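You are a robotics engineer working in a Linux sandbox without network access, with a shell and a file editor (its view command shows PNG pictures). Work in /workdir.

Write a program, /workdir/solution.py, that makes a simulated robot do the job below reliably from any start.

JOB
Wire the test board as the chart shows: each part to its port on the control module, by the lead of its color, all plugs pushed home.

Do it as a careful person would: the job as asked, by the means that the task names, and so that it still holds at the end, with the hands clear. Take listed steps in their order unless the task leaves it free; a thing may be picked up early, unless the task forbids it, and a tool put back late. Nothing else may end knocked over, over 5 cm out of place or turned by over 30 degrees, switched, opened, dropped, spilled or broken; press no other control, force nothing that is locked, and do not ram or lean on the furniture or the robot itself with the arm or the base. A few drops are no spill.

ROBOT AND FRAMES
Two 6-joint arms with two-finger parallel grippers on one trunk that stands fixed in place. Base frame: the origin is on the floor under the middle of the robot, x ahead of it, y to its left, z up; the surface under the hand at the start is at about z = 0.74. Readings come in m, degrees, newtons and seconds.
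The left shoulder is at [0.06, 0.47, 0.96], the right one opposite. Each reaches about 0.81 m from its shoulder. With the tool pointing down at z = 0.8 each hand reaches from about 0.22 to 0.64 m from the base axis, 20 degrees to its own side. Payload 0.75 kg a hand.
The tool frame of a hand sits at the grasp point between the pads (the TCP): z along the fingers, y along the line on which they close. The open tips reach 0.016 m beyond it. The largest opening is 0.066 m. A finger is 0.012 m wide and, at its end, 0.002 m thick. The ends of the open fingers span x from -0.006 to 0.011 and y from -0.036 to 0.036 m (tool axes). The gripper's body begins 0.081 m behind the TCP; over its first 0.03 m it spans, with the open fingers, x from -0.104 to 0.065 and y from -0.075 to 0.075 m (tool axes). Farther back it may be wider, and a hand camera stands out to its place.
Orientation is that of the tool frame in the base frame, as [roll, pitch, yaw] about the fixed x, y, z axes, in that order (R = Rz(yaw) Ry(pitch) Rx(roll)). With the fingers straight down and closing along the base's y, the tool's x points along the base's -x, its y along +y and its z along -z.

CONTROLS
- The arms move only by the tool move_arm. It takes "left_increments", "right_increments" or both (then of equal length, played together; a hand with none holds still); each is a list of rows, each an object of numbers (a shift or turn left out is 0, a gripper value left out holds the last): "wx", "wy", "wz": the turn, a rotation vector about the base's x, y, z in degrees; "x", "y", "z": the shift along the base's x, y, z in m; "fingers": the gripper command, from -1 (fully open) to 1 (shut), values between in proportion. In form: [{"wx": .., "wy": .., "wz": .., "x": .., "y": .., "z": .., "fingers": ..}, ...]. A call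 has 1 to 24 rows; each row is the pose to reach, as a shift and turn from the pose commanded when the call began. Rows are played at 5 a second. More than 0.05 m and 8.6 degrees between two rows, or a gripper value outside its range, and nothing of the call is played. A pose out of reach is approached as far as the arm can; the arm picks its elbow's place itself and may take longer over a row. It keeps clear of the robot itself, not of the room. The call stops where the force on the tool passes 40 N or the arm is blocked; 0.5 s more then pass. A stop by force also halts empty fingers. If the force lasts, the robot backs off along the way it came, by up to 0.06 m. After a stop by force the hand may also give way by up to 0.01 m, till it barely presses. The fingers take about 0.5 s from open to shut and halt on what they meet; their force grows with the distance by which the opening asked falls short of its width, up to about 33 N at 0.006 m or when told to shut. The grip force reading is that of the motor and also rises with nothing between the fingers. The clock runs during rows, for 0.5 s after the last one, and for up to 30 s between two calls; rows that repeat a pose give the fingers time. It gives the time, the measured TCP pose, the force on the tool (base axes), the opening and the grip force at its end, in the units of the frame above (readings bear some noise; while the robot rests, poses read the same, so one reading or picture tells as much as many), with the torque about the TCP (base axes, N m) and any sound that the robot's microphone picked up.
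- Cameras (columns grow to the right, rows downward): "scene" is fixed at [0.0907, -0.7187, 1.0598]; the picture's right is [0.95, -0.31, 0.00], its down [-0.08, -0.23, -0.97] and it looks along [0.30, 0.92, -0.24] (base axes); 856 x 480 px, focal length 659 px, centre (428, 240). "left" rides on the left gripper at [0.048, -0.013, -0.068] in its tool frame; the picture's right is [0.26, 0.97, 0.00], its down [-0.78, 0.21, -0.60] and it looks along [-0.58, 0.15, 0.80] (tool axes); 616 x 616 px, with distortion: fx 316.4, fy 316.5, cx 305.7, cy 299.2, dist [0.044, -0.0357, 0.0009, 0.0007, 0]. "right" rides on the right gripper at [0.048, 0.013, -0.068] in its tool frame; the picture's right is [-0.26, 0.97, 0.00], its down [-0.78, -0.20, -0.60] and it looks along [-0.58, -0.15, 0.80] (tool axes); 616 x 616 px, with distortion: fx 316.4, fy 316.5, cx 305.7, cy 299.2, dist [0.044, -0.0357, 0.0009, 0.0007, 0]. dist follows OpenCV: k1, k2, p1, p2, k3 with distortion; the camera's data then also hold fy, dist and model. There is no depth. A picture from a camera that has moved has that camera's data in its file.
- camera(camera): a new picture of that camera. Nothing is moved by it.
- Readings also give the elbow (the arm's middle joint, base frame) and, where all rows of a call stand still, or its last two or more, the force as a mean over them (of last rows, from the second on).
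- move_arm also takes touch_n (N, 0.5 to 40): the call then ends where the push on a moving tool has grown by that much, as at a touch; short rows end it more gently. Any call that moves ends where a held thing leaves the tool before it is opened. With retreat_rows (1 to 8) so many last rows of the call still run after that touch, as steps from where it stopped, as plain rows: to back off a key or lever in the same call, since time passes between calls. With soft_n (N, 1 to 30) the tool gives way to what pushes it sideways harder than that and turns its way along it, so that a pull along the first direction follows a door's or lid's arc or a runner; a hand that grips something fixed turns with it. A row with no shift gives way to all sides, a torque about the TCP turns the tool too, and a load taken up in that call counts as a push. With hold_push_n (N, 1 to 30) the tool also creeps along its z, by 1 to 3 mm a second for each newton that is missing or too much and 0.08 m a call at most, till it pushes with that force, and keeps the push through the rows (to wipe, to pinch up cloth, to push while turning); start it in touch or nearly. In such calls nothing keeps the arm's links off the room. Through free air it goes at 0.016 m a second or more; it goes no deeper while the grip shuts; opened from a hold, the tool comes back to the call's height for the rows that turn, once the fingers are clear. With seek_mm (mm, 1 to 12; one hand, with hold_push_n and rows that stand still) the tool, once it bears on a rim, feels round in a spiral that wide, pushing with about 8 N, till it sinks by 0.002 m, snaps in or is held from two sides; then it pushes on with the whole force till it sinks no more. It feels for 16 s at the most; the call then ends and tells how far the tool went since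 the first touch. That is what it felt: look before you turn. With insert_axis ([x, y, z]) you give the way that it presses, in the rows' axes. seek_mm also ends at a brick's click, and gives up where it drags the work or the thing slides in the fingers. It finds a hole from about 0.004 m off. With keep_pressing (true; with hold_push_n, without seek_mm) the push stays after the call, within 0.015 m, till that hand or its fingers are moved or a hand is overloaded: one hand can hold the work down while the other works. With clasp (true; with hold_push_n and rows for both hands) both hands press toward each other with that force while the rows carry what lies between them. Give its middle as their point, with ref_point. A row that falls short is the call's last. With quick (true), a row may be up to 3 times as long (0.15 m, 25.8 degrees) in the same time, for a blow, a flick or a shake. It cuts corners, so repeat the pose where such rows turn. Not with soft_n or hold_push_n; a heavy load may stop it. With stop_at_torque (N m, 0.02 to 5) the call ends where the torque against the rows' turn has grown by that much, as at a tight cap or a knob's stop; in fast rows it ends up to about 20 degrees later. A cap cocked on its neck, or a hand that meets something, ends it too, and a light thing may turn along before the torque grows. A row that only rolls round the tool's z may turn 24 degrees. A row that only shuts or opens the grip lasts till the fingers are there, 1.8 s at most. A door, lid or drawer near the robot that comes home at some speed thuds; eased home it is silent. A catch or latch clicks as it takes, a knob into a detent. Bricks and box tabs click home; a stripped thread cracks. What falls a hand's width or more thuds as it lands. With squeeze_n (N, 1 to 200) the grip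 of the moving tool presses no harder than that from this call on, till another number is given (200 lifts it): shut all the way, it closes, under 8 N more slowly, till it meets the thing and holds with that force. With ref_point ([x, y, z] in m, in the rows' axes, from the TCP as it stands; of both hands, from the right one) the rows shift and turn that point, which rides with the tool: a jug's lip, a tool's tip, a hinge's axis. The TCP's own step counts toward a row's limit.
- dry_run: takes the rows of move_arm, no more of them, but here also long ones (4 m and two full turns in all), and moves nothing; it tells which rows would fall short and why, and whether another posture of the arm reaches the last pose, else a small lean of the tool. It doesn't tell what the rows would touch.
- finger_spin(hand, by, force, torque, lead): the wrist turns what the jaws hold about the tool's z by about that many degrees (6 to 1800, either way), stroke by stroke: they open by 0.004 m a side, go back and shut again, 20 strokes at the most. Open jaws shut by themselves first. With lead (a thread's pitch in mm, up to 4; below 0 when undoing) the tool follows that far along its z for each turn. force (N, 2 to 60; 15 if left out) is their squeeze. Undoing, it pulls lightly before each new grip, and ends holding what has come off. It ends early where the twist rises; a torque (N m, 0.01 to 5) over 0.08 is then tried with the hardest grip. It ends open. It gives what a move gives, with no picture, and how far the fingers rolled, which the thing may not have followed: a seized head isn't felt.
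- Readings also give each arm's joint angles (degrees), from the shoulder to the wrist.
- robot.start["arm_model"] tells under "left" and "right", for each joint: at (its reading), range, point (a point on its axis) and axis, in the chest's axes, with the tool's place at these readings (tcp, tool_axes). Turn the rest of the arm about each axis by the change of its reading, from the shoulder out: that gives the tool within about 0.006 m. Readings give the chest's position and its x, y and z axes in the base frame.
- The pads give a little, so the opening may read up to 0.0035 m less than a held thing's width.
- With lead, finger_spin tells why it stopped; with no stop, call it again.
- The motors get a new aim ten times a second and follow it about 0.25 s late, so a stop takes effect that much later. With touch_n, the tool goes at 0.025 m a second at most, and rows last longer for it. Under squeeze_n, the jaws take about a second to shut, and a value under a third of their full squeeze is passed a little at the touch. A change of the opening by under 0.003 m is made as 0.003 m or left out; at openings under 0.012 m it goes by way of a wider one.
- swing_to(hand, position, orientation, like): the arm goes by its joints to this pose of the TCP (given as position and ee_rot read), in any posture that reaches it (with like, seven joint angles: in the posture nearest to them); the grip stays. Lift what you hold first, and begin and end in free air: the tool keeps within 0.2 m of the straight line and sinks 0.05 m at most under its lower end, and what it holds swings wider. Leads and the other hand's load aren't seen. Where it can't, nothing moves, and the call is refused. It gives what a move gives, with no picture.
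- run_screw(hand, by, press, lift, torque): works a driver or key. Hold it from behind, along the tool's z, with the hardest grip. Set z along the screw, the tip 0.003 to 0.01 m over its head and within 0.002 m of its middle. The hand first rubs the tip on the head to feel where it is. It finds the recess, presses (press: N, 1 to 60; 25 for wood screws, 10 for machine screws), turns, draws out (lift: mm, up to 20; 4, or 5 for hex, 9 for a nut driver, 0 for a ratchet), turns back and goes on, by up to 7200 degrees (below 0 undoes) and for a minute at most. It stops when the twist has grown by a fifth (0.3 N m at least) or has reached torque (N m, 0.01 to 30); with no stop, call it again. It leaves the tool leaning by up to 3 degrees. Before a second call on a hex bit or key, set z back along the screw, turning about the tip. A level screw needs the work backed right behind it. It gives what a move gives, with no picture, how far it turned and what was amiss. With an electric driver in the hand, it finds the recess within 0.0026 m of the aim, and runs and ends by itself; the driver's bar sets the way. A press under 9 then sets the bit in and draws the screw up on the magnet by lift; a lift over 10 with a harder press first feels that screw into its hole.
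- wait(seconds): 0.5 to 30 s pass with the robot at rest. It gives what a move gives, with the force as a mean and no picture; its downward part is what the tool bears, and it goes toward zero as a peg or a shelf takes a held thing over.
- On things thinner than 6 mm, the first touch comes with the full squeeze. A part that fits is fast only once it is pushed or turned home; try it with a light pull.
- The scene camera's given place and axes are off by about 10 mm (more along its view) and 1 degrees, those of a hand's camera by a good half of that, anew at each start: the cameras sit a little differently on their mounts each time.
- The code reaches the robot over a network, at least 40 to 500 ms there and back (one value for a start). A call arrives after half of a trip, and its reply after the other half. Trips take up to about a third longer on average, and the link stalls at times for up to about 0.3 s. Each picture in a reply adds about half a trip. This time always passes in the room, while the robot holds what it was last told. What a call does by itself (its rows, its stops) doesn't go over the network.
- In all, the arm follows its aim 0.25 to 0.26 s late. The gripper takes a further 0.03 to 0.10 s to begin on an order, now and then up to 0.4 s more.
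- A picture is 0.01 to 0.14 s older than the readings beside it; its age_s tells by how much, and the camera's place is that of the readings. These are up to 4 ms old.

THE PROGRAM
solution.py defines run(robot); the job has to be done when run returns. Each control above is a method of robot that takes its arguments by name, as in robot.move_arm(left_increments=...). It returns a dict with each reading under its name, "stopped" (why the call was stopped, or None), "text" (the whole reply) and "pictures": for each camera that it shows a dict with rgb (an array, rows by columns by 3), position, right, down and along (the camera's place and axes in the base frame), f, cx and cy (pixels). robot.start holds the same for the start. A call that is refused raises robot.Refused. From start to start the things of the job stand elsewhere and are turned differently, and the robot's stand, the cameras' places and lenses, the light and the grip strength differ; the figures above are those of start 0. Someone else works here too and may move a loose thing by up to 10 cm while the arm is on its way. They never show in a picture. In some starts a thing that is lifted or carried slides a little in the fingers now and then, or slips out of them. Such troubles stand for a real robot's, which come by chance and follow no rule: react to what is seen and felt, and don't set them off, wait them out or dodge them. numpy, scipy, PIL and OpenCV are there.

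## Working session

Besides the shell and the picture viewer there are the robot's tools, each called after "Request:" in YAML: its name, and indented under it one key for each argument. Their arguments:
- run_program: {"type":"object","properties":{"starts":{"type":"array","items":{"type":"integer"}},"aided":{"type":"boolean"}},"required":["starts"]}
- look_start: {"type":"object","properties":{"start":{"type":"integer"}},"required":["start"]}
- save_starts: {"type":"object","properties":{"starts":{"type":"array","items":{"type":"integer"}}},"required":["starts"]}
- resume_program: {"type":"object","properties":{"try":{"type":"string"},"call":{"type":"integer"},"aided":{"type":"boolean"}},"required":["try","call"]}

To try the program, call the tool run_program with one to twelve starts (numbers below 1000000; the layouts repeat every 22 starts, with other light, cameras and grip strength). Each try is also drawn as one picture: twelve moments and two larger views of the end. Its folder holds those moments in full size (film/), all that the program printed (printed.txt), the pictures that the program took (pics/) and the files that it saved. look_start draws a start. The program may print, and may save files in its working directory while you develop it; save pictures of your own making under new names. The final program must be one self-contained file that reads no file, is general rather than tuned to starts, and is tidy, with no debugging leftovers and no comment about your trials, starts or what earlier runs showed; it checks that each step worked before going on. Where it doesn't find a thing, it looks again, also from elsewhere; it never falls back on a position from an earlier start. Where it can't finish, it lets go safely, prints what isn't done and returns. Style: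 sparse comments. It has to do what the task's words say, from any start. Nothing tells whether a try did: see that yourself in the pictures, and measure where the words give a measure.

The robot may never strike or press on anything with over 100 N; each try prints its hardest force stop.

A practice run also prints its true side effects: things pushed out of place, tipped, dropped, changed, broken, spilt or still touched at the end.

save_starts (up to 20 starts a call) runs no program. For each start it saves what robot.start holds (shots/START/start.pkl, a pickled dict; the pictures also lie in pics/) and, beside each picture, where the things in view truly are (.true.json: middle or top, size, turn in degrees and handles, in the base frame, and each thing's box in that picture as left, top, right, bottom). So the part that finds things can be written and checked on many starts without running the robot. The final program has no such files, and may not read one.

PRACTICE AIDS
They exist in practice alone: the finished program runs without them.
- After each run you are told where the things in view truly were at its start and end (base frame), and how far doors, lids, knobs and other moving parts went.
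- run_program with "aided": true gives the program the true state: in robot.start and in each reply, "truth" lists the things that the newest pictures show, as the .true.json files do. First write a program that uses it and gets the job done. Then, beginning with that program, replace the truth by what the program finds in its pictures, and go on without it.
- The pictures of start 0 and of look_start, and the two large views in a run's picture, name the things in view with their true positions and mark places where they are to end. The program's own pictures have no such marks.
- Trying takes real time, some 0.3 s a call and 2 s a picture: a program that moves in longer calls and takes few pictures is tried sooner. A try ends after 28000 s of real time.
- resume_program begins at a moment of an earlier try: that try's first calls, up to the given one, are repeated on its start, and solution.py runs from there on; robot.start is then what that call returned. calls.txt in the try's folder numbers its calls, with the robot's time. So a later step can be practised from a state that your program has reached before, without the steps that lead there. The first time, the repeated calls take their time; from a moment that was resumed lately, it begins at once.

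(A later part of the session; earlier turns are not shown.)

```bash
cd /workdir; cat src/i_errand.py
```

```text
# ---------------------------------------------------------------- one plug on its way to its socket

PLUG_WIDTHS, SIDE_WIDTHS, CABLE_WIDTHS = (0.0158, 0.0177), (0.0135, 0.0158), (-0.001, 0.0075)
AROUND_PLUG, CLOSE_AROUND, LETTING_GO, CAGE = 0.030, 0.0245, 0.027, 0.0205
FINGER_PLACES = {(back, opening, lift): 0.6 * (back is not None) + 0.7 * (opening < AROUND_PLUG) + lift ** 2 / 14
                 for back in (None, 11.5, 21.5) for opening in (AROUND_PLUG, CLOSE_AROUND) for lift in (0, 4)}
CROWDED = 65
AIMS = ((0, 0.3), (0, 1.8), (0, -1.2), (1.5, 0.8), (-1.5, 0.8))
NOSE_TIP = np.array([NOSE[1, 0] * MM, 0, 0])
DOWN = np.array([0, 0, -1.0])


def on_side(plug):
    return abs(plug[2, 1]) > abs(plug[2, 2])


class Errand:
    """`held` is the plug's pose in the tool's frame, while it is in the fingers. `hint` is where to look for it."""

    def __init__(self, bench, colour, name):
        self.bench, self.survey, self.planner = bench, bench.survey, bench.planner
        self.colour, self.name = colour, name
        self.arm = self.held = self.hint = None
        self.failed_grasps, self.failed_places, self.pinched = [], [], []
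        self.tugs = self.failures = self.last_roll = 0
        self.askew = False

    @property
    def plug(self):
        return self.arm.tool @ self.held

    @property
    def pad(self):
        return apply(inv(self.held), PAD)

    @property
    def hands(self):
        return [arm for arm, _ in self.planner.ways_in(self.name)]

    # ------------------------------------------------------------ taking up

    def level(self, plug):
        """A lying plug's pose with its flattest side up, and without the slight leans that are only noise."""
        middle = apply(plug, MIDDLE)
        middle[2] = max(middle[2], self.survey.table + 0.004)
        pitch = np.clip(-np.arcsin(plug[2, 0]), -30 * DEG, 30 * DEG)
        roll = np.clip(wrap(4 * np.arctan2(plug[2, 1], plug[2, 2])) / 4, -15 * DEG, 15 * DEG)
        return lying(middle, heading(plug), roll * (abs(roll) > 9 * DEG), pitch * (abs(pitch) > 5 * DEG))

    def refit(self, plug, radius):
        """A sighting of the plug near where it was seen; None if it isn't there."""
        view = self.arm.look()
        images = plug_images(view, self.colour)
        fit = plug_near(view, images, slopes(view, images), apply(plug, MIDDLE), self.survey.table,
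                        heading(plug) + np.arange(-18, 19, 6) * DEG, radius)
        note("  refit", round(fit.share, 2), is_plug(fit), show(view.T @ fit.T), gap(view.T @ fit.T, plug)[3:] / MM)  #D
        masks = self.bench.leads_in(view, inv(view.T) @ self.survey.board)
        return Sighting(view, fit, masks, self.colour) if is_plug(fit) else None

    def finger_place(self, sightings, tilts):
        """The tilt, and where along the plug, how wide open and how high the fingers meet least else."""
        plug, choices = self.level(sightings[-1].plug), []
        for tilt, place in itertools.product(tilts, FINGER_PLACES):
            back, opening, lift = place
            X = needed_space(grasp(tilt, back, lift), opening)
            x, y, z = apply(inv(self.survey.board) @ plug, X).T / MM
            on_plate = (x > PLATE_FRONT) & (PLATE_ENDS[0] < y) & (y < PLATE_ENDS[1]) & (z < PLATE_TOP)
            crowd = crowding(sightings, plug, X) + 3 * int(on_plate.sum())
            if self.planner.ease(self.arm, self.arm.tool, plug @ grasp(tilt, back, lift)) < -2:
                crowd = np.inf
            cost = np.sqrt(crowd) + FINGER_PLACES[place] + 2.5 * self.failed_places.count(place) - 0.5 * tilts[tilt]
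            choices.append((cost, crowd, tilt, place))
        note("  place", min(choices, key=lambda choice: choice[0])[1:], max(choices, key=lambda choice: (choice[3] == (None, AROUND_PLUG, 0), tilts[choice[2]]))[1:3])  #D
        return min(choices, key=lambda choice: choice[0])[1:]

    def take_up(self, sighting, tilts):
        """Grip a plug with one of these tilts. Tells whether it did, which it doesn't among other leads."""
        arm = self.arm
        self.bench.use(arm)
        arm.travel(backed(self.level(sighting.plug) @ grasp(max(tilts, key=tilts.get)), 0.05), 0.85, AROUND_PLUG)
        near = self.refit(sighting.plug, 0.012)
        if near is None:
            raise Failed("the plug was not where it had been seen")
        crowd, tilt, place = self.finger_place([sighting, near], tilts)
        if crowd > CROWDED * (1 + self.tugs / 2) / (1 + 2 * self.failures):
            return False
        back, opening, lift = place
        grip = grasp(tilt, back, max(lift, 4 * on_side(near.plug)))
        arm.slide(backed(self.level(near.plug) @ grip, 0.02), 0.012, opening=opening if opening < AROUND_PLUG else None)
        plug = self.level((self.refit(near.plug, 0.005) or near).plug)
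        too_low = apply(plug, corners(BODY) * MM)[:, 2].min() + MM - apply(plug @ grip, FINGER_TIPS)[:, 2].min()
        self.failed_places.append(place)
        self.shut_at(shift(z=max(0, too_low)) @ plug @ grip, (SIDE_WIDTHS[0], PLUG_WIDTHS[1]))
        self.failed_places.pop()
        self.held = inv(grip)
        return True

    def shut_at(self, target, widths):
        if self.arm.reach(target)[2] > 0.007:
            raise Failed("the fingers did not get down")
        self.arm.grip(0)
        note("  grip", self.arm.opening)  #D
        if not widths[0] < self.arm.opening < widths[1]:
            raise Failed("the fingers did not close on the right thing")

    def check_grip(self):
        if self.arm.opening < SIDE_WIDTHS[0]:
            self.held = None
            raise Failed("the plug slipped out")

    def look_at_held(self):
        view = self.arm.look()
        fit = held_plug(view, self.colour, self.arm.mount @ self.held, self.pad)
        note("  in hand", round(fit.share, 2), [fit.share_of(k) for k in range(2)], untwist(inv(self.held) @ inv(self.arm.mount) @ fit.T) * U)  #D
        self.askew = fit.share < 0.65 and self.arm.opening > 0.0173
        if fit.share > 0.45:
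            self.held = inv(self.arm.mount) @ fit.T
        return view

    def draped(self, view):
        """Whether another lead hangs over the plug in the fingers."""
        T = self.arm.mount @ self.held
        body, whole = (view.hull(apply(T, box * MM)) for box in (corners(BODY), np.r_[corners(BODY), corners(NOSE)]))
        body &= 1 - view.hull(apply(T, corners(NOSE) * MM), 4)
        covered = [np.sum(coloured(view, colour) & (cv2.erode(body if colour == "white" else whole, disc(4)) > 0))
                   for colour in WIRING if colour != self.colour]
        note("  draped", int(max(covered)))  #D
        return max(covered) > 200

    def lift(self):
        """Lift the plug, and draw it out from under a lead that comes up with it."""
        for _ in range(3):
            self.arm.slide(shift(z=0.04) @ self.arm.tool, 0.015)
            self.check_grip()
            if not self.draped(self.look_at_held()):
                return
            drawn = pose(p=-0.045 * self.plug[:3, 0] * [1, 1, 0] + 0.035 * DOWN) @ self.arm.tool
            if self.planner.ease(self.arm, drawn) < 0:
                return
            self.arm.slide(drawn, 0.012)

    # ------------------------------------------------------------ drawing a plug into the open by its cable

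    def tug(self, sighting):
        table = self.survey.table
        cable = sighting.cable(table)
        untried = [row for row in cable if all(norm(row[1:3] - place) > 0.02 for place in self.pinched[-3:])]
        plan = self.planner.tug(sighting.plug, untried or cable, self.bench.anchor(self.colour), self.bench.room(self.colour))
        self.tugs += 1
        if plan is None:
            raise Failed("the cable can't be reached")
        self.arm, grip, opening, angle, pull = plan
        note(" tug", self.colour, show(sighting.plug), self.arm.side, (apply(grip, FINGER_END) / MM).round(), "yaw", round(heading(grip @ tilted(0)) / DEG), "tilt", round(np.arccos(-grip[2, 2]) / DEG), "opening", round(opening, 3), pull / MM)  #D
        self.pinched.append(apply(grip, FINGER_END)[:2])
        self.bench.use(self.arm)
        self.arm.travel(backed(grip, 0.04), 0.85, opening)
        view = self.arm.look()
        plan = cv2.GaussianBlur(Map.of(view, np.float32(coloured(view, self.colour)), table + 0.003), (0, 0), 1.5)
        along, across = np.array([np.cos(angle), np.sin(angle), 0]), np.array([-np.sin(angle), np.cos(angle), 0])
        offsets = np.arange(-14, 15) * MM
        score = sum(plan[tuple(Map.cell(apply(grip, FINGER_END) + s * MM * along + np.outer(offsets, across)).T)]
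                    for s in range(-8, 9, 4))
        note("  cable", round(score.max(), 1), offsets[score.argmax()] / MM)  #D
        if score.max() < 1.5:
            raise Failed("the cable was not where it had been seen")
        grip = pose(p=offsets[score.argmax()] * across) @ grip
        self.arm.slide(backed(grip, 0.02), 0.01)
        self.shut_at(grip, CABLE_WIDTHS)
        arc = ((0.05, 0.01), (0.3, 0.028), (0.9, 0.028), (1, 0.006))
        self.arm.glide([pose(p=s * pull - height * DOWN) @ grip for s, height in arc], 0.012)
        note("  pulled", self.arm.opening)  #D
        self.hint = (sighting.middle + pull)[:2]
        self.let_go()

    # ------------------------------------------------------------ laying down

    def carry(self, plug):
        stopped = self.arm.travel(plug @ inv(self.held), self.survey.table + 0.085, step=0.022)
        self.hint = self.arm.tool[:2, 3]
        self.check_grip()
        if stopped:
            raise Failed("the lead or the hand caught on something")

    def spot(self, turns, worth=lambda spot: 0):
        def total(spot):
            T = spot @ inv(self.held)
            winds_up = abs(inverse(self.arm.side, T)[5] - self.arm.joints[5]) > 240 * DEG
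            return 3 * min(self.planner.ease_above(self.arm, T) - 3, 0) - 60 * winds_up + worth(spot)

        spot = self.planner.spot(self.plug, self.bench.anchor(self.colour), self.bench.room(self.colour), turns, total)
        if spot is None:
            raise Failed("there was no place to lay the plug down")
        note("  spot", show(spot), round(total(spot), 1))  #D
        return spot

    def let_go(self, opening=LETTING_GO):
        self.arm.relax()
        self.arm.grip(max(opening, self.arm.opening))
        self.arm.slide(backed(self.arm.tool, 0.05), 0.02)
        self.held = None

    def lay_down(self, spot):
        self.carry(shift(z=0.012) @ spot)
        self.arm.reach(spot @ inv(self.held))
        self.let_go()

    def roll_over(self):
        """Twist the cable of a plug that lies on its side, and stand the plug on an edge, past its balance."""
        def tipped(spot, angle, height):
            T = shift(z=height * MM) @ spot @ about(MIDDLE, turn("x", angle * DEG)) @ inv(self.held)
            return shift(z=max(0, 2 - self.planner.clearance(T)) * MM) @ T

        def twisting(spot, way):
            return [tipped(spot, way * angle, 40 + 0.6 * angle) for angle in (0, 28, 56, 76, 96, 116)]

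        def worth(spot, way):
            path = twisting(spot, way)
            needed = self.planner.ease(self.arm, *path[:3], tipped(spot, 56 * way, 3))
            return 3 * min(needed - 1, 0) + 0.5 * np.clip(self.planner.ease(self.arm, *path[2:5]), -20, 0)

        ways = [-self.last_roll] if self.last_roll else [1, -1]
        spot = self.spot((-30, 0, 30), lambda spot: max(worth(spot, way) for way in ways))
        way = self.last_roll = max(ways, key=lambda way: worth(spot, way))
        path = twisting(spot, way)
        while len(path) > 3 and self.planner.ease(self.arm, *path[2:]) < 0:
            path.pop()
        note("  roll", way, len(path), round(worth(spot, way), 1))  #D
        self.carry(path[0] @ self.held)
        self.arm.glide(path[1:] + path[-2:1:-1] + [tipped(spot, 56 * way, 15)], 0.02)
        self.arm.reach(tipped(spot, 56 * way, 3))
        self.let_go(0.022)

    def hand_over(self):
        """Lay the plug where the hand that serves its socket gets at it."""
        ways = self.planner.ways_in(self.name)
        taker = max(ways, key=ways.get)[0]
        tilts = sorted(tilt for each, tilt in ways if each is taker)

        def ease(spot, tilt):
            return min(0, min(self.planner.ease_above(taker, spot @ about(MIDDLE, turn("z", a * DEG)) @ grasp(tilt))
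                              for a in (-25, 25)) - 6)

        def worth(spot):
            return 2 * max(ease(spot, 0), ease(spot, 20)) + max(-5, ease(spot, tilts[0]))

        self.lay_down(self.spot((-20, 0, 20), worth))

    def regrip(self):
        """Set the plug down between barely open fingers, and grip it as its socket needs."""
        ways = self.planner.ways_in(self.name)
        grip = grasp(max((way for way in ways if way[0] is self.arm), key=ways.get)[1])
        halfway = moved(grip, gap(inv(self.held), grip) / 2)
        spot = self.spot(-heading(self.plug) / DEG * np.array([0, 0.25, 0.5, 0.75, 1]), lambda spot: 3 * min(
            self.planner.ease_above(self.arm, spot @ inv(self.held), spot @ halfway, spot @ grip) - 3, 0))
        note("  retilt", round(np.arctan2(self.held[2, 0], -self.held[2, 2]) / DEG), round(np.arccos(-grip[2, 2]) / DEG))  #D
        self.carry(shift(z=0.012) @ spot)
        self.arm.reach(spot @ inv(self.held))
        self.arm.grip(CAGE)
        self.held = None
        self.arm.slide(shift(z=0.002) @ spot @ grip, 0.004)
        seen = self.refit(spot, 0.012)
        plugs = [self.level(seen.plug), lying(seen.middle, heading(spot)), spot] if seen else [spot]
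        self.shut_at(max(plugs, key=lambda plug: min(self.planner.ease(self.arm, plug @ grip), 0)) @ grip, PLUG_WIDTHS)
        self.held = inv(grip)
        self.lift()

    # ------------------------------------------------------------ plugging in

    def ready(self):
        """Whether the plug is held by its middle, and at a tilt with which the arm reaches its socket."""
        x, _, z = self.pad / MM
        ease = self.planner.ease(self.arm, self.survey.socket(self.name) @ inv(self.held))
        note("  pad", self.pad / MM, "ease", round(ease, 1))  #D
        return -24.5 < x < -8 and -5 < z < 6 and ease > min(1.0, max(self.planner.ways_in(self.name).values()) - 1.3)

    def at_socket(self, socket, depth, y=0.0, z=0.0):
        """The plug with its nose so many millimetres into the socket and off its middle."""
        skew = self.planner.skew(self.arm, socket, self.held)
        return socket @ shift(depth * MM, y * MM, z * MM) @ skew @ pose(p=-NOSE_TIP)

    def locate(self, socket):
        """The plug in the fingers and its socket, both from one picture."""
        view = self.look_at_held()
        outline = np.r_[corners(BODY), corners(NOSE), corners([[-50, -4, -4], [-28, 4, 4]])] * MM
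        view.blocked |= view.hull(apply(self.arm.mount @ self.held, outline), 3)
        fit = self.bench.fit_board(self.arm, view)
        if fit and socket is None:
            self.survey.add(self.arm, view, fit)
        if fit and (socket is None or fit.count > 100 or fit.share_of(list(SOCKETS).index(self.name))[0] >= 10):
            socket = view.T @ fit.T @ shift(y=SOCKETS[self.name] * MM)
        elif socket is None:
            socket = self.survey.socket(self.name)
        note("  board", fit and (fit.count, round(fit.share, 2), fit.share_of(list(SOCKETS).index(self.name))), "plug", untwist(inv(socket) @ self.plug) * U)  #D
        return socket

    def depth(self, socket):
        return apply(inv(socket) @ self.plug, NOSE_TIP)[0] / MM

    def press(self, socket, places, forces):
        stopped = self.arm.press([self.at_socket(socket, *place) @ inv(self.held) for place in places],
                                 np.outer(np.broadcast_to(forces, len(places)), socket[:3, 0]))
        note("   press", np.max(forces), apply(inv(socket) @ self.plug, NOSE_TIP) / MM, untwist(inv(socket) @ self.plug)[:3] / DEG, self.arm.reply[self.arm.side + "_ft_force"], round(self.arm.read[1] / DEG, 1))  #D
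        return stopped

    def stir(self, socket, depth, radius, force, steps=12):
        """Push along the socket while the nose goes round a small circle."""
        angles = np.linspace(0, 2 * np.pi, steps + 1)
        places = [(depth, radius * np.cos(a), radius * np.sin(a)) for a in angles] + [(depth,)]
        return self.press(socket, places, np.minimum(force, 6 + 4 * np.arange(len(places))))

    def enter(self, socket):
        """Feel the nose into the slot."""
        self.press(socket, [(-2,), (-1,), (0,), (1,), (2,), (2,), (2,)], [0, 0, 0, 0, 1, 3, 5])
        for radius in (1.3, 2.6):
            if self.depth(socket) < 4:
                self.stir(socket, 2.5, radius, 6)
            if self.depth(socket) > 1.8:
                self.stir(socket, self.depth(socket) + 2.5, 0.8, 11, 6)
            if self.arm.snapped or self.depth(socket) > 4.8:
                return True
        return False

    def push_home(self, socket):
        """Push harder and harder until the plug snaps in, and then on to the bottom."""
        for force in (16, 22, 26, 28, 31):
            if not self.arm.snapped:
                self.stir(socket, min(10.5, self.depth(socket) + 3), 0.6, force, 6)
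        if self.arm.snapped:
            self.stir(socket, 10.5, 0.3, 18, 5)
        return self.arm.snapped

    def insert(self):
        """Tells whether the held plug snapped home. Where its nose misses the slot, it aims a little elsewhere."""
        self.carry(self.at_socket(self.survey.socket(self.name), -26))
        socket = None
        for depth in (-17, -10):
            socket = self.locate(socket)
            if not self.ready():
                return False
            self.arm.slide(self.at_socket(socket, depth) @ inv(self.held), 0.004)
        for y, z in AIMS:
            socket = self.locate(socket)
            aim = socket @ shift(0, y * MM, z * MM)
            self.arm.slide(self.at_socket(aim, -4) @ inv(self.held), 0.004)
            self.arm.snapped = False
            entered = self.enter(aim)
            if entered and self.push_home(aim):
                return True
            self.arm.relax()
            self.arm.slide(pose(p=-(self.depth(aim) + 12) * MM * aim[:3, 0]) @ self.arm.tool, 0.005)
            self.check_grip()
            if entered:
                self.look_at_held()
                raise Failed("the plug did not go home")
        self.look_at_held()
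        return False

    def inspect(self):
        """Look at a plug that was put in, and push it again unless it is seen to be home. Tells whether it was."""
        ways = self.planner.ways_in(self.name)
        self.arm, tilt = max(ways, key=ways.get)
        self.bench.use(self.arm)
        self.arm.travel(backed(self.survey.socket(self.name) @ grasp(tilt), 0.05), HIGH, AROUND_PLUG)
        view, board = self.bench.see(self.arm)
        out = self.bench.stands_out(view, board, self.name)
        if out is not None and out < (1.3 if any(arm.popped for arm in self.survey.arms) else 2.6):
            return True
        socket = view.T @ board @ shift(y=SOCKETS[self.name] * MM)
        plug = socket @ shift(-(out or 0) * MM)
        self.arm.slide(backed(plug @ grasp(tilt), 0.022), 0.01)
        self.arm.snapped = False
        try:
            self.shut_at(plug @ grasp(tilt), (SIDE_WIDTHS[0], 0.025))
            self.held = inv(self.arm.tool) @ plug
            self.push_home(socket)
        except Failed as why:
            note("FAILED", self.colour, self.name, "inspection", why)  #D
            if self.arm.opening < SIDE_WIDTHS[0]:
                del self.bench.seated[self.name]
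        self.let_go()
        return False

    # ------------------------------------------------------------ the steps in their order

    def choose(self, plug):
        """The best arm for a plug and the worth of its good tilts, shunning those that have failed."""
        options = {(arm, tilt): worth - sum(12 * np.exp(-abs(tilt - failed) / 15)
                                            for other, failed in self.failed_grasps if other is arm)
                   for (arm, tilt), worth in self.planner.grasps(self.level(plug), self.name, on_side(plug)).items()}
        if not options:
            return None, {}
        best = max(options, key=options.get)
        return best[0], {tilt: worth for (arm, tilt), worth in options.items() if arm is best[0] and worth > options[best] - 4}

    def bring(self):
        """Take the held plug into its socket, or to where it can be taken up better. Tells whether it is home."""
        if self.arm.opening < PLUG_WIDTHS[0]:
            self.roll_over()
            return False
        self.lift()
        for _ in range(3 if self.arm in self.hands else 0):
            if not self.ready():
                self.regrip()
            if self.askew:
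                break
            if self.ready() and self.insert():
                self.let_go()
                return True
        self.hand_over()
        return False

    def recover(self):
        """Let go of what is in the fingers, on the table."""
        if self.held is not None:
            try:
                self.lay_down(shift(z=0.006) @ self.spot((0,)))
            except Failed:
                self.let_go()
        elif self.arm is not None:
            self.let_go()

    def step(self, sighting):
        """One go at a loose plug. Tells whether it is home."""
        self.hint = sighting.middle[:2]
        self.arm, tilts = self.choose(sighting.plug)
        note(" take", self.colour, show(sighting.plug), self.arm and self.arm.side, tilts and max(tilts, key=tilts.get), "for", self.name)  #D
        try:
            if tilts and self.failures < 2 and self.take_up(sighting, tilts):
                return self.bring()
            self.failures, tilts = 0, {}
            self.tug(sighting)
        except Failed as why:
            note("FAILED", self.colour, self.name, why)  #D
            if tilts:
                self.failures += 1
                self.failed_grasps.append((self.arm, max(tilts, key=tilts.get)))
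            self.recover()
        return False
```

```bash
cd /workdir; cat src/d_plugs.py; cat tmp/mv.py; ls runs | tail -22
```

```text
# ---------------------------------------------------------------- plugs
# A plug's frame: origin in the middle of its front face, x along its nose, z up. Sizes in mm.

BODY = np.array([[-28.0, -9, -8], [0, 9, 8]])
NOSE = np.array([[0.0, -6.3, -3.15], [10, 6.3, 3.15]])
BOOT_END, BOOT_RADII, ROUNDING = -36.0, (4.1, 3.0), 1.2
MIDDLE = np.array([-14, 0, 0]) * MM
COLOURED, DARK, WHITE = 0, 1, 2
POSTURES = ((8, 0, 0), (9, 90, 0), (14, 0, 0), (13, 0, 15), (13, 0, -15), (14, 90, 0), (22, 0, 0), (19, 0, 30),
            (19, 0, -30), (14, 90, 15), (14, 90, -15), (13, 30, 0), (13, -30, 0), (13, 60, 0), (13, -60, 0))
CONTRASTS = {"red": (0.54, -1, 0.46), "green": (-0.65, 1, -0.3), "blue": (-0.5, 0, 0.8), "yellow": (0, 0.68, -0.8)}
SEEMS_NEARER = {"blue": 1.4, "white": 0.7, "yellow": 0.3}  # Against the dark fingers, these colours look larger.


def outline(eye, box, rounding, layer):
    """The edges of a rounded box that are its outline from the eye."""
    box = box + [[rounding], [-rounding]]
    facing = np.array([eye < box[0], eye > box[1]])
    rows = []
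    for axis, s, t in itertools.product(range(3), (0, 1), (0, 1)):
        j, k = (axis + 1) % 3, (axis + 2) % 3
        if facing[s, j] != facing[t, k]:
            ends = box.copy()
            ends[:, j], ends[:, k] = box[s, j], box[t, k]
            rows += edge(*ends, box.mean(0) - ends.mean(0), 0.8, 1.2, rounding, 1, layer, layer)
    return rows


def plug_edges(T):
    eye = inv(T)[:3, 3] / MM
    rows = outline(eye, BODY, ROUNDING, COLOURED) + outline(eye, NOSE, 0.8, WHITE)
    toward = np.arctan2(eye[2], eye[1])
    spokes = [np.array([0, np.cos(toward + a), np.sin(toward + a)]) for a in np.arange(-90, 91, 22.5) * DEG]
    for s in (spokes[0], spokes[-1]):
        rows += edge([BODY[0, 0], 0, 0] + BOOT_RADII[0] * s, [BOOT_END, 0, 0] + BOOT_RADII[1] * s, -s,
                     0.8, 1.0, 0, 1, DARK, DARK)
    if eye[0] < BODY[0, 0]:
        rows += [np.r_[([BODY[0, 0], 0, 0] + BOOT_RADII[0] * s) * MM, np.cross(s, [1, 0, 0]), -s, 0, 1, DARK, DARK]
                 for s in spokes[1:-1]]
    E = np.array(rows)
    hidden = behind(eye * MM, E[:, :3], [BODY * MM]) & (E[:, 12] != COLOURED)
    tail = np.array([[BOOT_END - 12, -4.5, -4.5], [BODY[0, 0], 4.5, 4.5]])
    hidden |= behind(eye * MM, E[:, :3], [tail * MM, NOSE * MM]) & (E[:, 12] == COLOURED)
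    return E[~hidden]


def colourfulness(rgb, colour):
    """About 1 on plastic of that colour; 0 or less on wood, black and the other colours."""
    r, g, b = np.moveaxis(np.log(np.maximum(rgb, 0) + 12), -1, 0)
    red, blue = r - g, b - g
    if colour == "red":
        return (red + 0.7 * blue) / 0.9
    if colour == "green":
        return (-red - 0.35 * blue - 0.6 * np.maximum(blue, 0) - 0.5 * np.maximum(-blue - 0.7, 0)) / 0.7
    if colour == "blue":
        return (blue - 0.5 * red) / 0.75
    if colour == "yellow":
        return (-blue - 0.25 - 1.2 * np.maximum(np.abs(red - 0.18) - 0.1, 0)) / 0.9
    return 0.8 * (b - 4.8) + 2 * (0.3 - np.hypot(red, blue))


def plug_images(view, colour):
    """Images in which the body, the boot and the nose stand out. A white body may also be lighter or darker."""
    if colour == "white":
        bodies = [0.9 * view.rgb.min(2) - 0.4 * view.rgb.max(2), 0.25 * view.rgb.mean(2), -0.25 * view.rgb.mean(2)]
    else:
        bodies = [view.rgb @ np.float32(CONTRASTS[colour])]
    return np.array([[body, -0.5 * view.rgb.max(2), 0.5 * view.rgb.min(2)] for body in bodies])


def corners(box):
    return np.array(list(itertools.product(*np.array(box).T)))


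def is_plug(fit):
    """Whether the body's outline was found, and a boot or a nose with it."""
    found, seen = np.array([fit.share_of(layer) for layer in (COLOURED, DARK, WHITE)]).T
    return bool(seen[0] > 45 and found[0] > 0.6 * seen[0] and found[1:].sum() > max(6, 0.45 * seen[1:].sum()))


def merit(fit):
    return fit.count * (fit.share - 0.3)


def lying(place, yaw, roll=0.0, pitch=0.0):
    return flat(*place, yaw) @ turn("y", pitch) @ turn("x", roll) @ pose(p=-MIDDLE)


def plug_at(view, images, slope, place, headings, radius, roll, pitch, give):
    """Fit of a plug that lies with its middle near a place, with one of these headings."""
    best, to_camera = [], inv(view.T)
    scale = view.focal[0] / apply(to_camera, place)[2]
    steps = np.linspace(-radius, radius, 2 * min(10, int(radius * scale / 1.5) + 1) + 1) * scale
    shifts = np.array(list(itertools.product(steps, steps)))
    middle = view.pixels(apply(to_camera, place))
    for yaw in headings:
        T = to_camera @ lying(place, yaw, roll, pitch)
        edges = plug_edges(T)
        u, n, _ = project_edges(view, edges, T)
        score = edge_score(slope, edges, u + shifts[:, None], n, 4)
        best.append((score.max(), yaw, shifts[score.argmax()]))
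    _, yaw, offset = max(best, key=lambda b: b[0])
    prior = to_camera @ lying(view.on_level([middle + offset], place[2])[0], yaw, roll, pitch)
    reach = float(np.clip(2 * MM * scale, 2.5, 8))
    spread = np.array([2 * give * DEG, 2 * give * DEG, 10 * DEG, 5 * MM, 5 * MM, min(5, 2.5 * give) * MM])
    spread = spread[[0, 2, 1, 3, 5, 4]] if abs(roll) > 45 * DEG else spread
    return Fit(view, images, plug_edges, prior, spread, (reach, 0.7 * reach, max(2, 0.5 * reach), 2), 1.2, None, MIDDLE)


def plug_near(view, images, slope, place, table, headings, radius):
    """The best fit near a place: flat on the table, on its side, or propped up on something."""
    def worth(fit):
        return fit.share * min(fit.count, 60) * (1 + 0.2 * is_plug(fit)) * (1 + 0.08 * (fit in fits[:2]))

    pixel = view.pixels(apply(inv(view.T), place))
    fits = []
    for height, roll, pitch in POSTURES:
        middle = view.on_level([pixel], table + height * MM)[0]
        fits.append(plug_at(view, images, slope, middle, headings, radius, roll * DEG, pitch * DEG, 1 if height < 10 else 4))
        if len(fits) in (2, 6) and any(fit.share > 0.82 and is_plug(fit) for fit in fits):
            break
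    return max(fits, key=worth)


def held_edges(T):
    """The edges of a plug in the fingers: not its nose, nor the one that the nearer finger hides."""
    E = plug_edges(T)
    hidden = (E[:, 1] * np.sign(inv(T)[1, 3]) > 0.007) & (E[:, 2] < 0) & (np.abs(E[:, 3]) > 0.5)
    return E[~hidden & (E[:, 12] != WHITE)]


def held_plug(view, colour, prior, pad):
    """Fit of the plug between the fingers, where it can slide and pitch about the pads."""
    def fit_from(T):
        return Fit(view, images, held_edges, T, [0.5 * DEG, 5 * DEG, 0.5 * DEG, 2 * MM, 0.3 * MM, 1.5 * MM],
                   (4, 3, 2, 2), 1.2, None, pad)

    view = copy.copy(view)
    view.blocked = np.zeros_like(view.blocked)
    images = plug_images(view, colour)
    slope, fits = slopes(view, images), [fit_from(prior)]
    for pitches, reach in ((range(-12, 13, 4), 6), (range(-56, 57, 7), 14)):
        steps = np.linspace(-reach, reach, 19) * MM
        slips = np.array([[x, 0, z] for x in steps for z in steps])
        best = []
        for pitch in pitches:
            T = prior @ about(pad, turn("y", pitch * DEG))
            edges = held_edges(T)
            u = view.pixels(apply(T, edges[:, :3] + slips[:, None]))
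            score = edge_score(slope, edges, u, project_edges(view, edges, T)[1], 4)
            best.append((score.max(), T @ pose(p=slips[score.argmax()])))
        fits += [fit_from(T) for _, T in sorted(best, key=lambda b: -b[0])[:3]]
        if max(fit.share for fit in fits) > 0.78:
            break
    fit = max(fits, key=lambda fit: fit.share * min(fit.count, 50))
    ray = apply(fit.T, MIDDLE)
    fit.T = pose(p=SEEMS_NEARER.get(colour, 0) * MM * ray / norm(ray)) @ fit.T
    return fit


def seated_plug(view, colour, socket):
    """Fit of a plug that sticks in a socket (camera frame); None if there is none."""
    def model(T):
        edges = plug_edges(T)
        return edges[edges[:, 12] != WHITE]

    images = plug_images(view, colour)
    fits = [Fit(view, images, model, socket @ shift(-out * MM),
                [1 * DEG, 2 * DEG, 1.5 * DEG, 3 * MM, 0.5 * MM, 0.5 * MM], (4, 3, 2, 2), 1.2)
            for out in (0, 3, 6)]
    fit = max(fits, key=merit)
    return fit if fit.share > 0.5 and fit.count > 30 else None


class Map:
    """The bench from above, a pixel to the millimetre."""

    LOW, SIZE = np.array([0.10, -0.45]), (560, 1120)

    @classmethod
    def of(cls, view, image, z):
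        X = np.dstack([*(np.indices(cls.SIZE) * MM + cls.LOW[:, None, None]), np.full(cls.SIZE, z)])
        X = apply(inv(view.T), X[::4, ::4])
        u = np.where(X[..., 2:] > 0.02, view.pixels(X), -999).astype(np.float32)
        u = cv2.warpAffine(u, np.float32([[4, 0, 0], [0, 4, 0]]), cls.SIZE[::-1], borderMode=cv2.BORDER_REPLICATE)
        return cv2.remap(image, u, None, cv2.INTER_LINEAR)

    @classmethod
    def place(cls, cell):
        return cls.LOW + np.asarray(cell) * MM

    @classmethod
    def cell(cls, place):
        return np.clip(np.round((np.asarray(place)[..., :2] - cls.LOW) / MM).astype(int), 0, np.array(cls.SIZE) - 1)


def coloured(view, colour):
    return (cv2.GaussianBlur(colourfulness(view.rgb, colour), (0, 0), 0.8) > 0.42) & (view.blocked == 0)


def find_plugs(view, colour, table, mask):
    """Fits of the plugs that lie on the table, given the pixels of their colour."""
    plan = Map.of(view, mask.astype(np.uint8) * 255, table + 0.011) > 127
    cores = cv2.erode(plan.astype(np.uint8), disc(5))
    count, _, stats, centres = cv2.connectedComponentsWithStats(cores)
    blobs = [i for i in range(1, count) if 12 < stats[i, cv2.CC_STAT_AREA] < 1500]
    if not blobs:
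        return []
    images = plug_images(view, colour)
    slope = slopes(view, images)
    fits = [plug_near(view, images, slope, np.r_[Map.place(centres[i][::-1]), table + 0.011], table,
                      np.arange(0, 360, 12) * DEG, 0.009) for i in blobs[:8]]
    return [fit for fit in fits if is_plug(fit)]


class Sighting:
    """A loose plug in one picture, with the masks of the leads around it and, last, of their plugs."""

    def __init__(self, view, fit, masks, colour):
        self.view, self.T, self.plug = view, fit.T, view.T @ fit.T
        self.middle = apply(self.plug, MIDDLE)
        nose = view.hull(apply(fit.T, corners(NOSE) * MM), 4) > 0
        whole = view.hull(apply(fit.T, np.r_[corners(BODY), corners([[-48, -5, -5], [-28, 5, 5]])] * MM), 4) > 0
        self.own = masks[colour] & (view.hull(apply(fit.T, corners(BODY) * MM), 3) == 0)
        self.others = [cv2.dilate(np.uint8(mask & ~(nose & (each == "white")) & ~(whole & (each == colour))), disc(1))
                       for each, mask in masks.items()]
        thick = disc(int(0.006 * view.focal[0] / fit.T[2, 3]) + 1)
        self.others.append(np.max([cv2.morphologyEx(mask, cv2.MORPH_OPEN, thick) for mask in self.others], 0))

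    def shows(self, X):
        """For points in the room: which leads show in their place, and which points can't be seen."""
        u = self.view.pixels(apply(inv(self.view.T), X))
        hidden = ~self.view.sees(u) | behind(inv(self.T)[:3, 3], apply(inv(self.plug), X), [BODY * MM], 0)
        return np.array([nearest(mask, u) > 0 for mask in self.others]), hidden

    def cable(self, table):
        """Rows of length from the boot, x, y and angle, for places on the plug's cable that are in sight."""
        plan = cv2.GaussianBlur(Map.of(self.view, np.float32(self.own), table + 0.005), (0, 0), 1)
        thin = np.uint8(plan > 0.4)
        thin = (thin > 0) & (cv2.dilate(cv2.erode(thin, disc(6)), disc(10)) == 0)
        boot = self.view.on_level([self.view.pixels(apply(self.T, [BOOT_END * MM, 0, 0]))], table + 0.005)[0]
        toll, lengths = np.where(thin, 1, 3.5).astype(np.float32), np.full(Map.SIZE, 1e4, np.float32)
        lengths[tuple(Map.cell(boot))] = 0
        for _ in range(220):
            lengths = np.min([lengths, cv2.erode(lengths, disc(1)) + toll, cv2.erode(lengths, None) + 1.41 * toll], 0)
        cells, lengths, rows = np.argwhere(thin), lengths[thin], []
        for length in range(15, 220, 5):
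            ring = np.abs(lengths - length) < 1.5
            if ring.any():
                apart = np.linalg.norm(cells - cells[ring][plan[thin][ring].argmax()], axis=1)
                spread = np.cov(np.c_[cells, lengths][apart < 9].T, bias=True)
                (across, along), ways = np.linalg.eigh(spread[:2, :2])
                way = ways[:, 1] * np.copysign(1, ways[:, 1] @ spread[2, :2])
                if along > max(9, 3 * across):
                    rows.append((length * MM, *Map.place(cells[apart < 4].mean(0)), np.arctan2(way[1], way[0])))
        return rows


def crowding(sightings, plug, X):
    """How much of other leads may lie at these points (plug's frame), going by all the pictures of the plug.

    Beside the plug the pictures tell little of a lead's height, and most lie low.
    """
    middle = sightings[-1].middle
    shown, possible = False, True
    for each in sightings:
        same_height = each.view.on_level([each.view.pixels(apply(each.T, MIDDLE))], middle[2])[0]
        leads, hidden = each.shows(apply(plug, X) + same_height - middle)
        shown, possible = shown | (leads & ~hidden), possible & (leads | hidden)
    weights = np.select([np.abs(X[:, 1]) < 0.006, X[:, 2] < -0.001], [3, 1.5], 0.25)
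    met = shown & possible
    return float(weights @ met.any(0) + 1.5 * np.sum(met[-1] & (X[:, 2] < 0.008)))
import sys,pickle,cv2,numpy as np,glob
# usage: mv.py cols scale run:idx,idx ...   (hand pictures from several runs)
cols=int(sys.argv[1]); sc=float(sys.argv[2]); ims=[]
for a in sys.argv[3:]:
    run,idx=a.split(':'); L=pickle.load(open(f'/workdir/runs/{run}/log.pkl','rb')); P=[e['pic'] for n,k,e in L if n=='camera']
    for i in map(int,idx.split(',')):
        im=cv2.imdecode(P[i]['png'],1)[...,::-1].copy(); im=np.clip(im[:400]*1.25,0,255).astype(np.uint8)
        im=cv2.resize(im,None,fx=sc,fy=sc,interpolation=cv2.INTER_AREA); cv2.putText(im,f'{run[9:]}/{i}',(5,20),0,.6,(0,0,255),2); ims.append(im)
ims+= [np.zeros_like(ims[0])]*(-len(ims)%cols)
cv2.imwrite('/workdir/tmp/v.png',np.vstack([np.hstack(ims[i:i+cols]) for i in range(0,len(ims),cols)]))
014_start0
015_start0
015_start13
015_start8
016_start0
016_start13
016_start18
016_start2
016_start5
016_start8
017_start1
017_start10
017_start11
017_start19
017_start21
017_start3
017_start4
017_start6
017_start7
017_start9
018_start21
019_start9
```

```bash
cd /workdir; ls runs/018*; grep -v -E 'press|miss' runs/018*/trace.txt | cut -c1-170 | sed -n 1,175p
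```

```text
calls.txt
film
film.png
log.pkl
pics
printed.txt
solution.py
states.pkl
trace.txt
  checkpoint 0
      [call 2 pic 0 left]
 look left [339.  72.] -10 {'red': ['(281 111 746 | r89 p1 h-104)']}
 take red (281 111 746 | r89 p1 h-104) left 0 for port 3
      [call 4 pic 1 left]
  refit 0.99 True (285 113 746 | r91 p0 h-103) [3.4 2.1 0.1]
  place (0.0, 0, (None, 0.03, 0)) (0.0, 0)
      [call 6 pic 2 left]
  refit 1.0 True (285 113 746 | r91 p0 h-103) [0.1 0.3 0.2]
  grip 0.0148
  spot (279 150 747 | r0 p0 h-74) -2.6
  roll -1 4 -2.6
  checkpoint 14
      [call 16 pic 3 left]
 look left [281. 151.] -10 {'red': ['(283 127 746 | r91 p-0 h-82)']}
 take red (283 127 746 | r91 p-0 h-82) left 0 for port 3
      [call 18 pic 4 left]
  refit 0.98 True (286 129 746 | r90 p0 h-82) [2.8 2.4 0.2]
  place (0.0, 0, (None, 0.03, 0)) (0.0, 0)
      [call 20 pic 5 left]
  refit 0.97 True (286 129 746 | r91 p0 h-82) [ 0.  -0.2  0.4]
  grip 0.0148
  spot (353 346 747 | r0 p0 h-52) 0.0
  roll 1 5 0.0
      [call 24] left hand out of reach, approached as far as the arm can: row 17 (row 17: the arm would meet the robot's body; short by 0.002 m and 7.0 degrees)
      [call 25] left hand out of reach, approached as far as the arm can: row 4 (row 4: the arm would meet the robot's body; short by 0.015 m and 0.0 degrees)
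  checkpoint 29
      [call 31 pic 6 left]
 look left [355. 337.] -10 {'red': ['(362 331 749 | r-12 p1 h-96)']}
 take red (362 331 749 | r-12 p1 h-96) left 20 for port 3
      [call 33 pic 7 left]
  refit 0.91 True (364 331 748 | r-18 p1 h-96) [ 2.1  0.2 -1.2]
  place (75.0, 20, (None, 0.03, 0)) (75.0, 20)
 tug red (362 331 749 | r-12 p1 h-96) left [374. 294. 739.] yaw -79 tilt 12 opening 0.016 [61.3 51.4  0. ]
      [call 35 pic 8 left]
  cable 4.5 2.0
  grip 0.0029
  pulled 0.0011
  checkpoint 41
      [call 43 pic 9 left]
 look left [423. 382.] -10 {'red': ['(432 345 745 | r0 p1 h-112)']}
 take red (432 345 745 | r0 p1 h-112) left 15 for port 3
      [call 45 pic 10 left]
  refit 0.78 True (434 345 746 | r-0 p2 h-112) [1.6 0.4 0.4]
  place (222.25, 15, (None, 0.03, 0)) (222.25, 15)
 tug red (432 345 745 | r0 p1 h-112) left [437. 383. 739.] yaw 56 tilt 0 opening 0.016 [-20.   34.6   0. ]
      [call 48 pic 11 left]
  cable 2.6 5.0
  grip 0.0
      [call 53] stopped in row 6 (left hand): the force on the tool passed its limit at 40 N (the readings are from after the stop); the commanded pose is now the mea
  pulled 0.0
  checkpoint 55
      [call 57 pic 12 left]
 look left [412. 380.] -10 {'red': ['(401 337 745 | r-1 p-1 h-98)']}
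 take red (401 337 745 | r-1 p-1 h-98) left 20 for port 3
      [call 59 pic 13 left]
  refit 0.84 True (403 338 746 | r-0 p1 h-98) [ 1.6  1.2 -0.3]
  place (180.0, 30, (None, 0.03, 0)) (192.0, 20)
 tug red (401 337 745 | r-1 p-1 h-98) left [438. 361. 739.] yaw -85 tilt 0 opening 0.016 [-6.9 39.4  0. ]
      [call 61 pic 14 left]
  cable 4.3 -2.0
  grip 0.0
  pulled 0.0
  checkpoint 67
      [call 69 pic 15 left]
 look left [394. 376.] -10 {'red': ['(354 265 745 | r-0 p0 h-46)']}
      [call 71 pic 16 left]
 look left [354. 265.] -10 {'red': ['(354 267 744 | r1 p0 h-46)']}
 take red (354 267 744 | r1 p0 h-46) left 10 for port 3
      [call 73 pic 17 left]
  refit 0.79 True (356 269 745 | r0 p0 h-45) [1.9 1.9 1. ]
  place (213.0, 10, (None, 0.03, 0)) (213.0, 10)
 tug red (354 267 744 | r1 p0 h-46) left [383. 239. 739.] yaw -40 tilt 0 opening 0.016 [75.2 27.4  0. ]
      [call 75 pic 18 left]
  cable 4.1 4.0
  grip 0.0004
      [call 79] stopped in row 12 (left hand): the force on the tool passed its limit at 51 N (the readings are from after the stop); the commanded pose is now the me
  pulled 0.0004
  checkpoint 81
      [call 83 pic 19 left]
 look left [429. 294.] -10 {'red': ['(404 285 748 | r2 p-0 h-91)']}
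 take red (404 285 748 | r2 p-0 h-91) left 20 for port 3
      [call 85 pic 20 left]
  refit 0.88 True (406 286 745 | r-0 p1 h-91) [ 1.8  1.3 -3.7]
  place (60.25, 20, (None, 0.03, 0)) (60.25, 20)
      [call 87 pic 21 left]
  refit 0.82 True (406 287 746 | r-0 p1 h-91) [-0.2  0.4  0.6]
  grip 0.0169
      [call 91 pic 22 left]
  in hand 0.75 [(48, 60), (13, 21)] [-0.1 -0.1  0.2  0.4  0.1  0. ]
  draped 0
  pad [-15.9  -0.1   0.5] ease 8.0
  pad [-15.9  -0.1   0.5] ease 8.0
      [call 93 pic 23 left]
  in hand 0.71 [(46, 59), (11, 21)] [-0.1  0.6  0.  -0.3  0.1  0.1]
  board (90, 0.59, (4, 11)) plug [ -0.3   0.8   0.1 -36.9   2.2  -1.1]
  pad [-15.5  -0.1   0.2] ease 8.0
      [call 95 pic 24 left]
  in hand 0.72 [(47, 59), (11, 21)] [-0.1 -0.2  0.1  0.1  0.1 -0. ]
  board None plug [ -0.1  -0.1  -0.1 -28.4  -1.6   0.3]
  pad [-15.6  -0.2   0.3] ease 8.0
      [call 97 pic 25 left]
  in hand 0.75 [(48, 59), (12, 21)] [-0.   0.5 -0.  -0.6 -0.2  0.4]
  board (86, 0.67, (4, 16)) plug [ -0.1   0.3  -0.5 -21.7  -1.4  -0.4]
      [call 104 pic 26 left]
  in hand 0.72 [(47, 59), (11, 21)] [-0.   0.2 -0.1 -0.3 -0.1  0.2]
  board (86, 0.65, (2, 8)) plug [ -0.3  -0.2   1.3 -17.8   1.6   0.2]
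      [call 111 pic 27 left]
  in hand 0.76 [(49, 59), (12, 21)] [-0.1 -0.5 -0.1  0.4  0.1 -0.2]
  board (83, 0.65, (1, 6)) plug [ -0.1  -0.2   0.1 -18.9   2.8   3.1]
      [call 118 pic 28 left]
  in hand 0.75 [(48, 59), (12, 21)] [-0.  -0.3 -0.   0.1  0.  -0.1]
  board None plug [  0.3  -0.4  -0.  -19.4  -2.2  -1.2]
      [call 127] stopped in row 10 (left hand): the force on the tool passed its limit at 40 N (the readings are from after the stop); the commanded pose is now the me
      [call 129 pic 29 left]
  in hand 0.78 [(49, 59), (13, 21)] [ 0.   2.  -0.1 -0.7 -0.2 -0. ]
FAILED red port 3 the plug did not go home
  spot (324 166 747 | r0 p0 h1) 0
  checkpoint 134
      [call 136 pic 30 left]
 look left [324. 166.] -10 {'red': ['(339 190 746 | r-2 p0 h-55)']}
 take red (339 190 746 | r-2 p0 h-55) left 10 for port 3
      [call 138 pic 31 left]
  refit 0.79 True (341 193 748 | r-5 p1 h-55) [1.9 3.  1.5]
  place (55.0, 10, (11.5, 0.03, 0)) (71.5, 10)
      [call 140 pic 32 left]
  refit 0.82 True (341 193 747 | r-8 p1 h-55) [ 0.5 -0.5 -0.9]
  grip 0.0169
      [call 144 pic 33 left]
  in hand 0.71 [(45, 59), (12, 21)] [ 0.   0.2  0.4 -0.   0.  -1. ]
  draped 0
  pad [-11.5   0.    1.5] ease 3.2
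  pad [-11.5   0.    1.5] ease 3.2
      [call 146 pic 34 left]
  in hand 0.7 [(45, 59), (11, 21)] [ 0.1 -0.4 -0.  -0.   0.   0.3]
  board (107, 0.66, (15, 24)) plug [ -0.6   0.5  -0.5 -39.   -0.   -2.9]
  pad [-11.5  -0.    1.3] ease 3.1
      [call 148 pic 35 left]
  in hand 0.7 [(45, 59), (11, 21)] [ 0.1  0.1  0.1  0.   0.1 -0.1]
  board (101, 0.7, (13, 24)) plug [  0.6  -0.2   0.4 -28.3  -1.   -0.1]
  pad [-11.5  -0.    1.4] ease 3.1
      [call 150 pic 36 left]
  in hand 0.7 [(45, 59), (11, 21)] [ 0.1 -0.   0.   0.   0.  -0. ]
  board (87, 0.62, (0, 13)) plug [  0.2  -0.   -0.2 -21.3  -0.9  -0.4]
      [call 162 pic 37 left]
  in hand 0.6 [(34, 59), (14, 21)] [-0.1  0.4  0.4 -0.1 -0.1 -0.1]
FAILED red port 3 the plug did not go home
  spot (325 135 747 | r0 p0 h-4) 0
      [call 163] stopped in row 6 (left hand): the force on the tool passed its limit at 40 N (the readings are from after the stop); the commanded pose is now the mea
  checkpoint 165
      [call 167 pic 38 left]
 look left [430. 137.] -10 {'red': ['(425 152 745 | r2 p0 h-22)']}
 take red (425 152 745 | r2 p0 h-22) left 40 for port 3
 tug red (425 152 745 | r2 p0 h-22) left [461. 203. 739.] yaw -123 tilt 24 opening 0.019 [-56.4  20.5   0. ]
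      [call 170 pic 39 left]
  cable 4.3 -2.0
FAILED red port 3 the fingers did not get down
  checkpoint 175
      [call 177 pic 40 left]
 look left [425. 152.] -10 {'red': ['(425 152 745 | r1 p-0 h-22)']}
 take red (425 152 745 | r1 p-0 h-22) left 40 for port 3
      [call 179 pic 41 left]
  refit 0.86 True (424 158 743 | r0 p1 h-22) [-0.7  6.6 -2.3]
  place (27.25, 40, (None, 0.03, 0)) (27.25, 40)
      [call 181 pic 42 left]
  refit 0.87 True (424 158 744 | r-0 p2 h-22) [-0.2 -0.2  0.8]
  grip 0.0169
      [call 185 pic 43 left]
  in hand 0.57 [(32, 56), (12, 21)] [ 0.   1.2  0.2  0.7 -0.  -0.9]
  draped 0
  pad [-19.2   0.1   1.1] ease 8.0
  pad [-19.2   0.1   1.1] ease 8.0
      [call 187 pic 44 left]
  in hand 0.62 [(36, 56), (12, 21)] [-0.  -0.2  0.1  0.1  0.1  0.1]
  board (135, 0.86, (0, 0)) plug [ -0.3  -0.1  -0.5 -33.8  -5.9   1.9]
```

```bash
cd /workdir; python3 tmp/mv.py 3 0.9 018_start21:22,23,25,28,29,34,36,37,38,44,45,46
```

```text
(no output)
```

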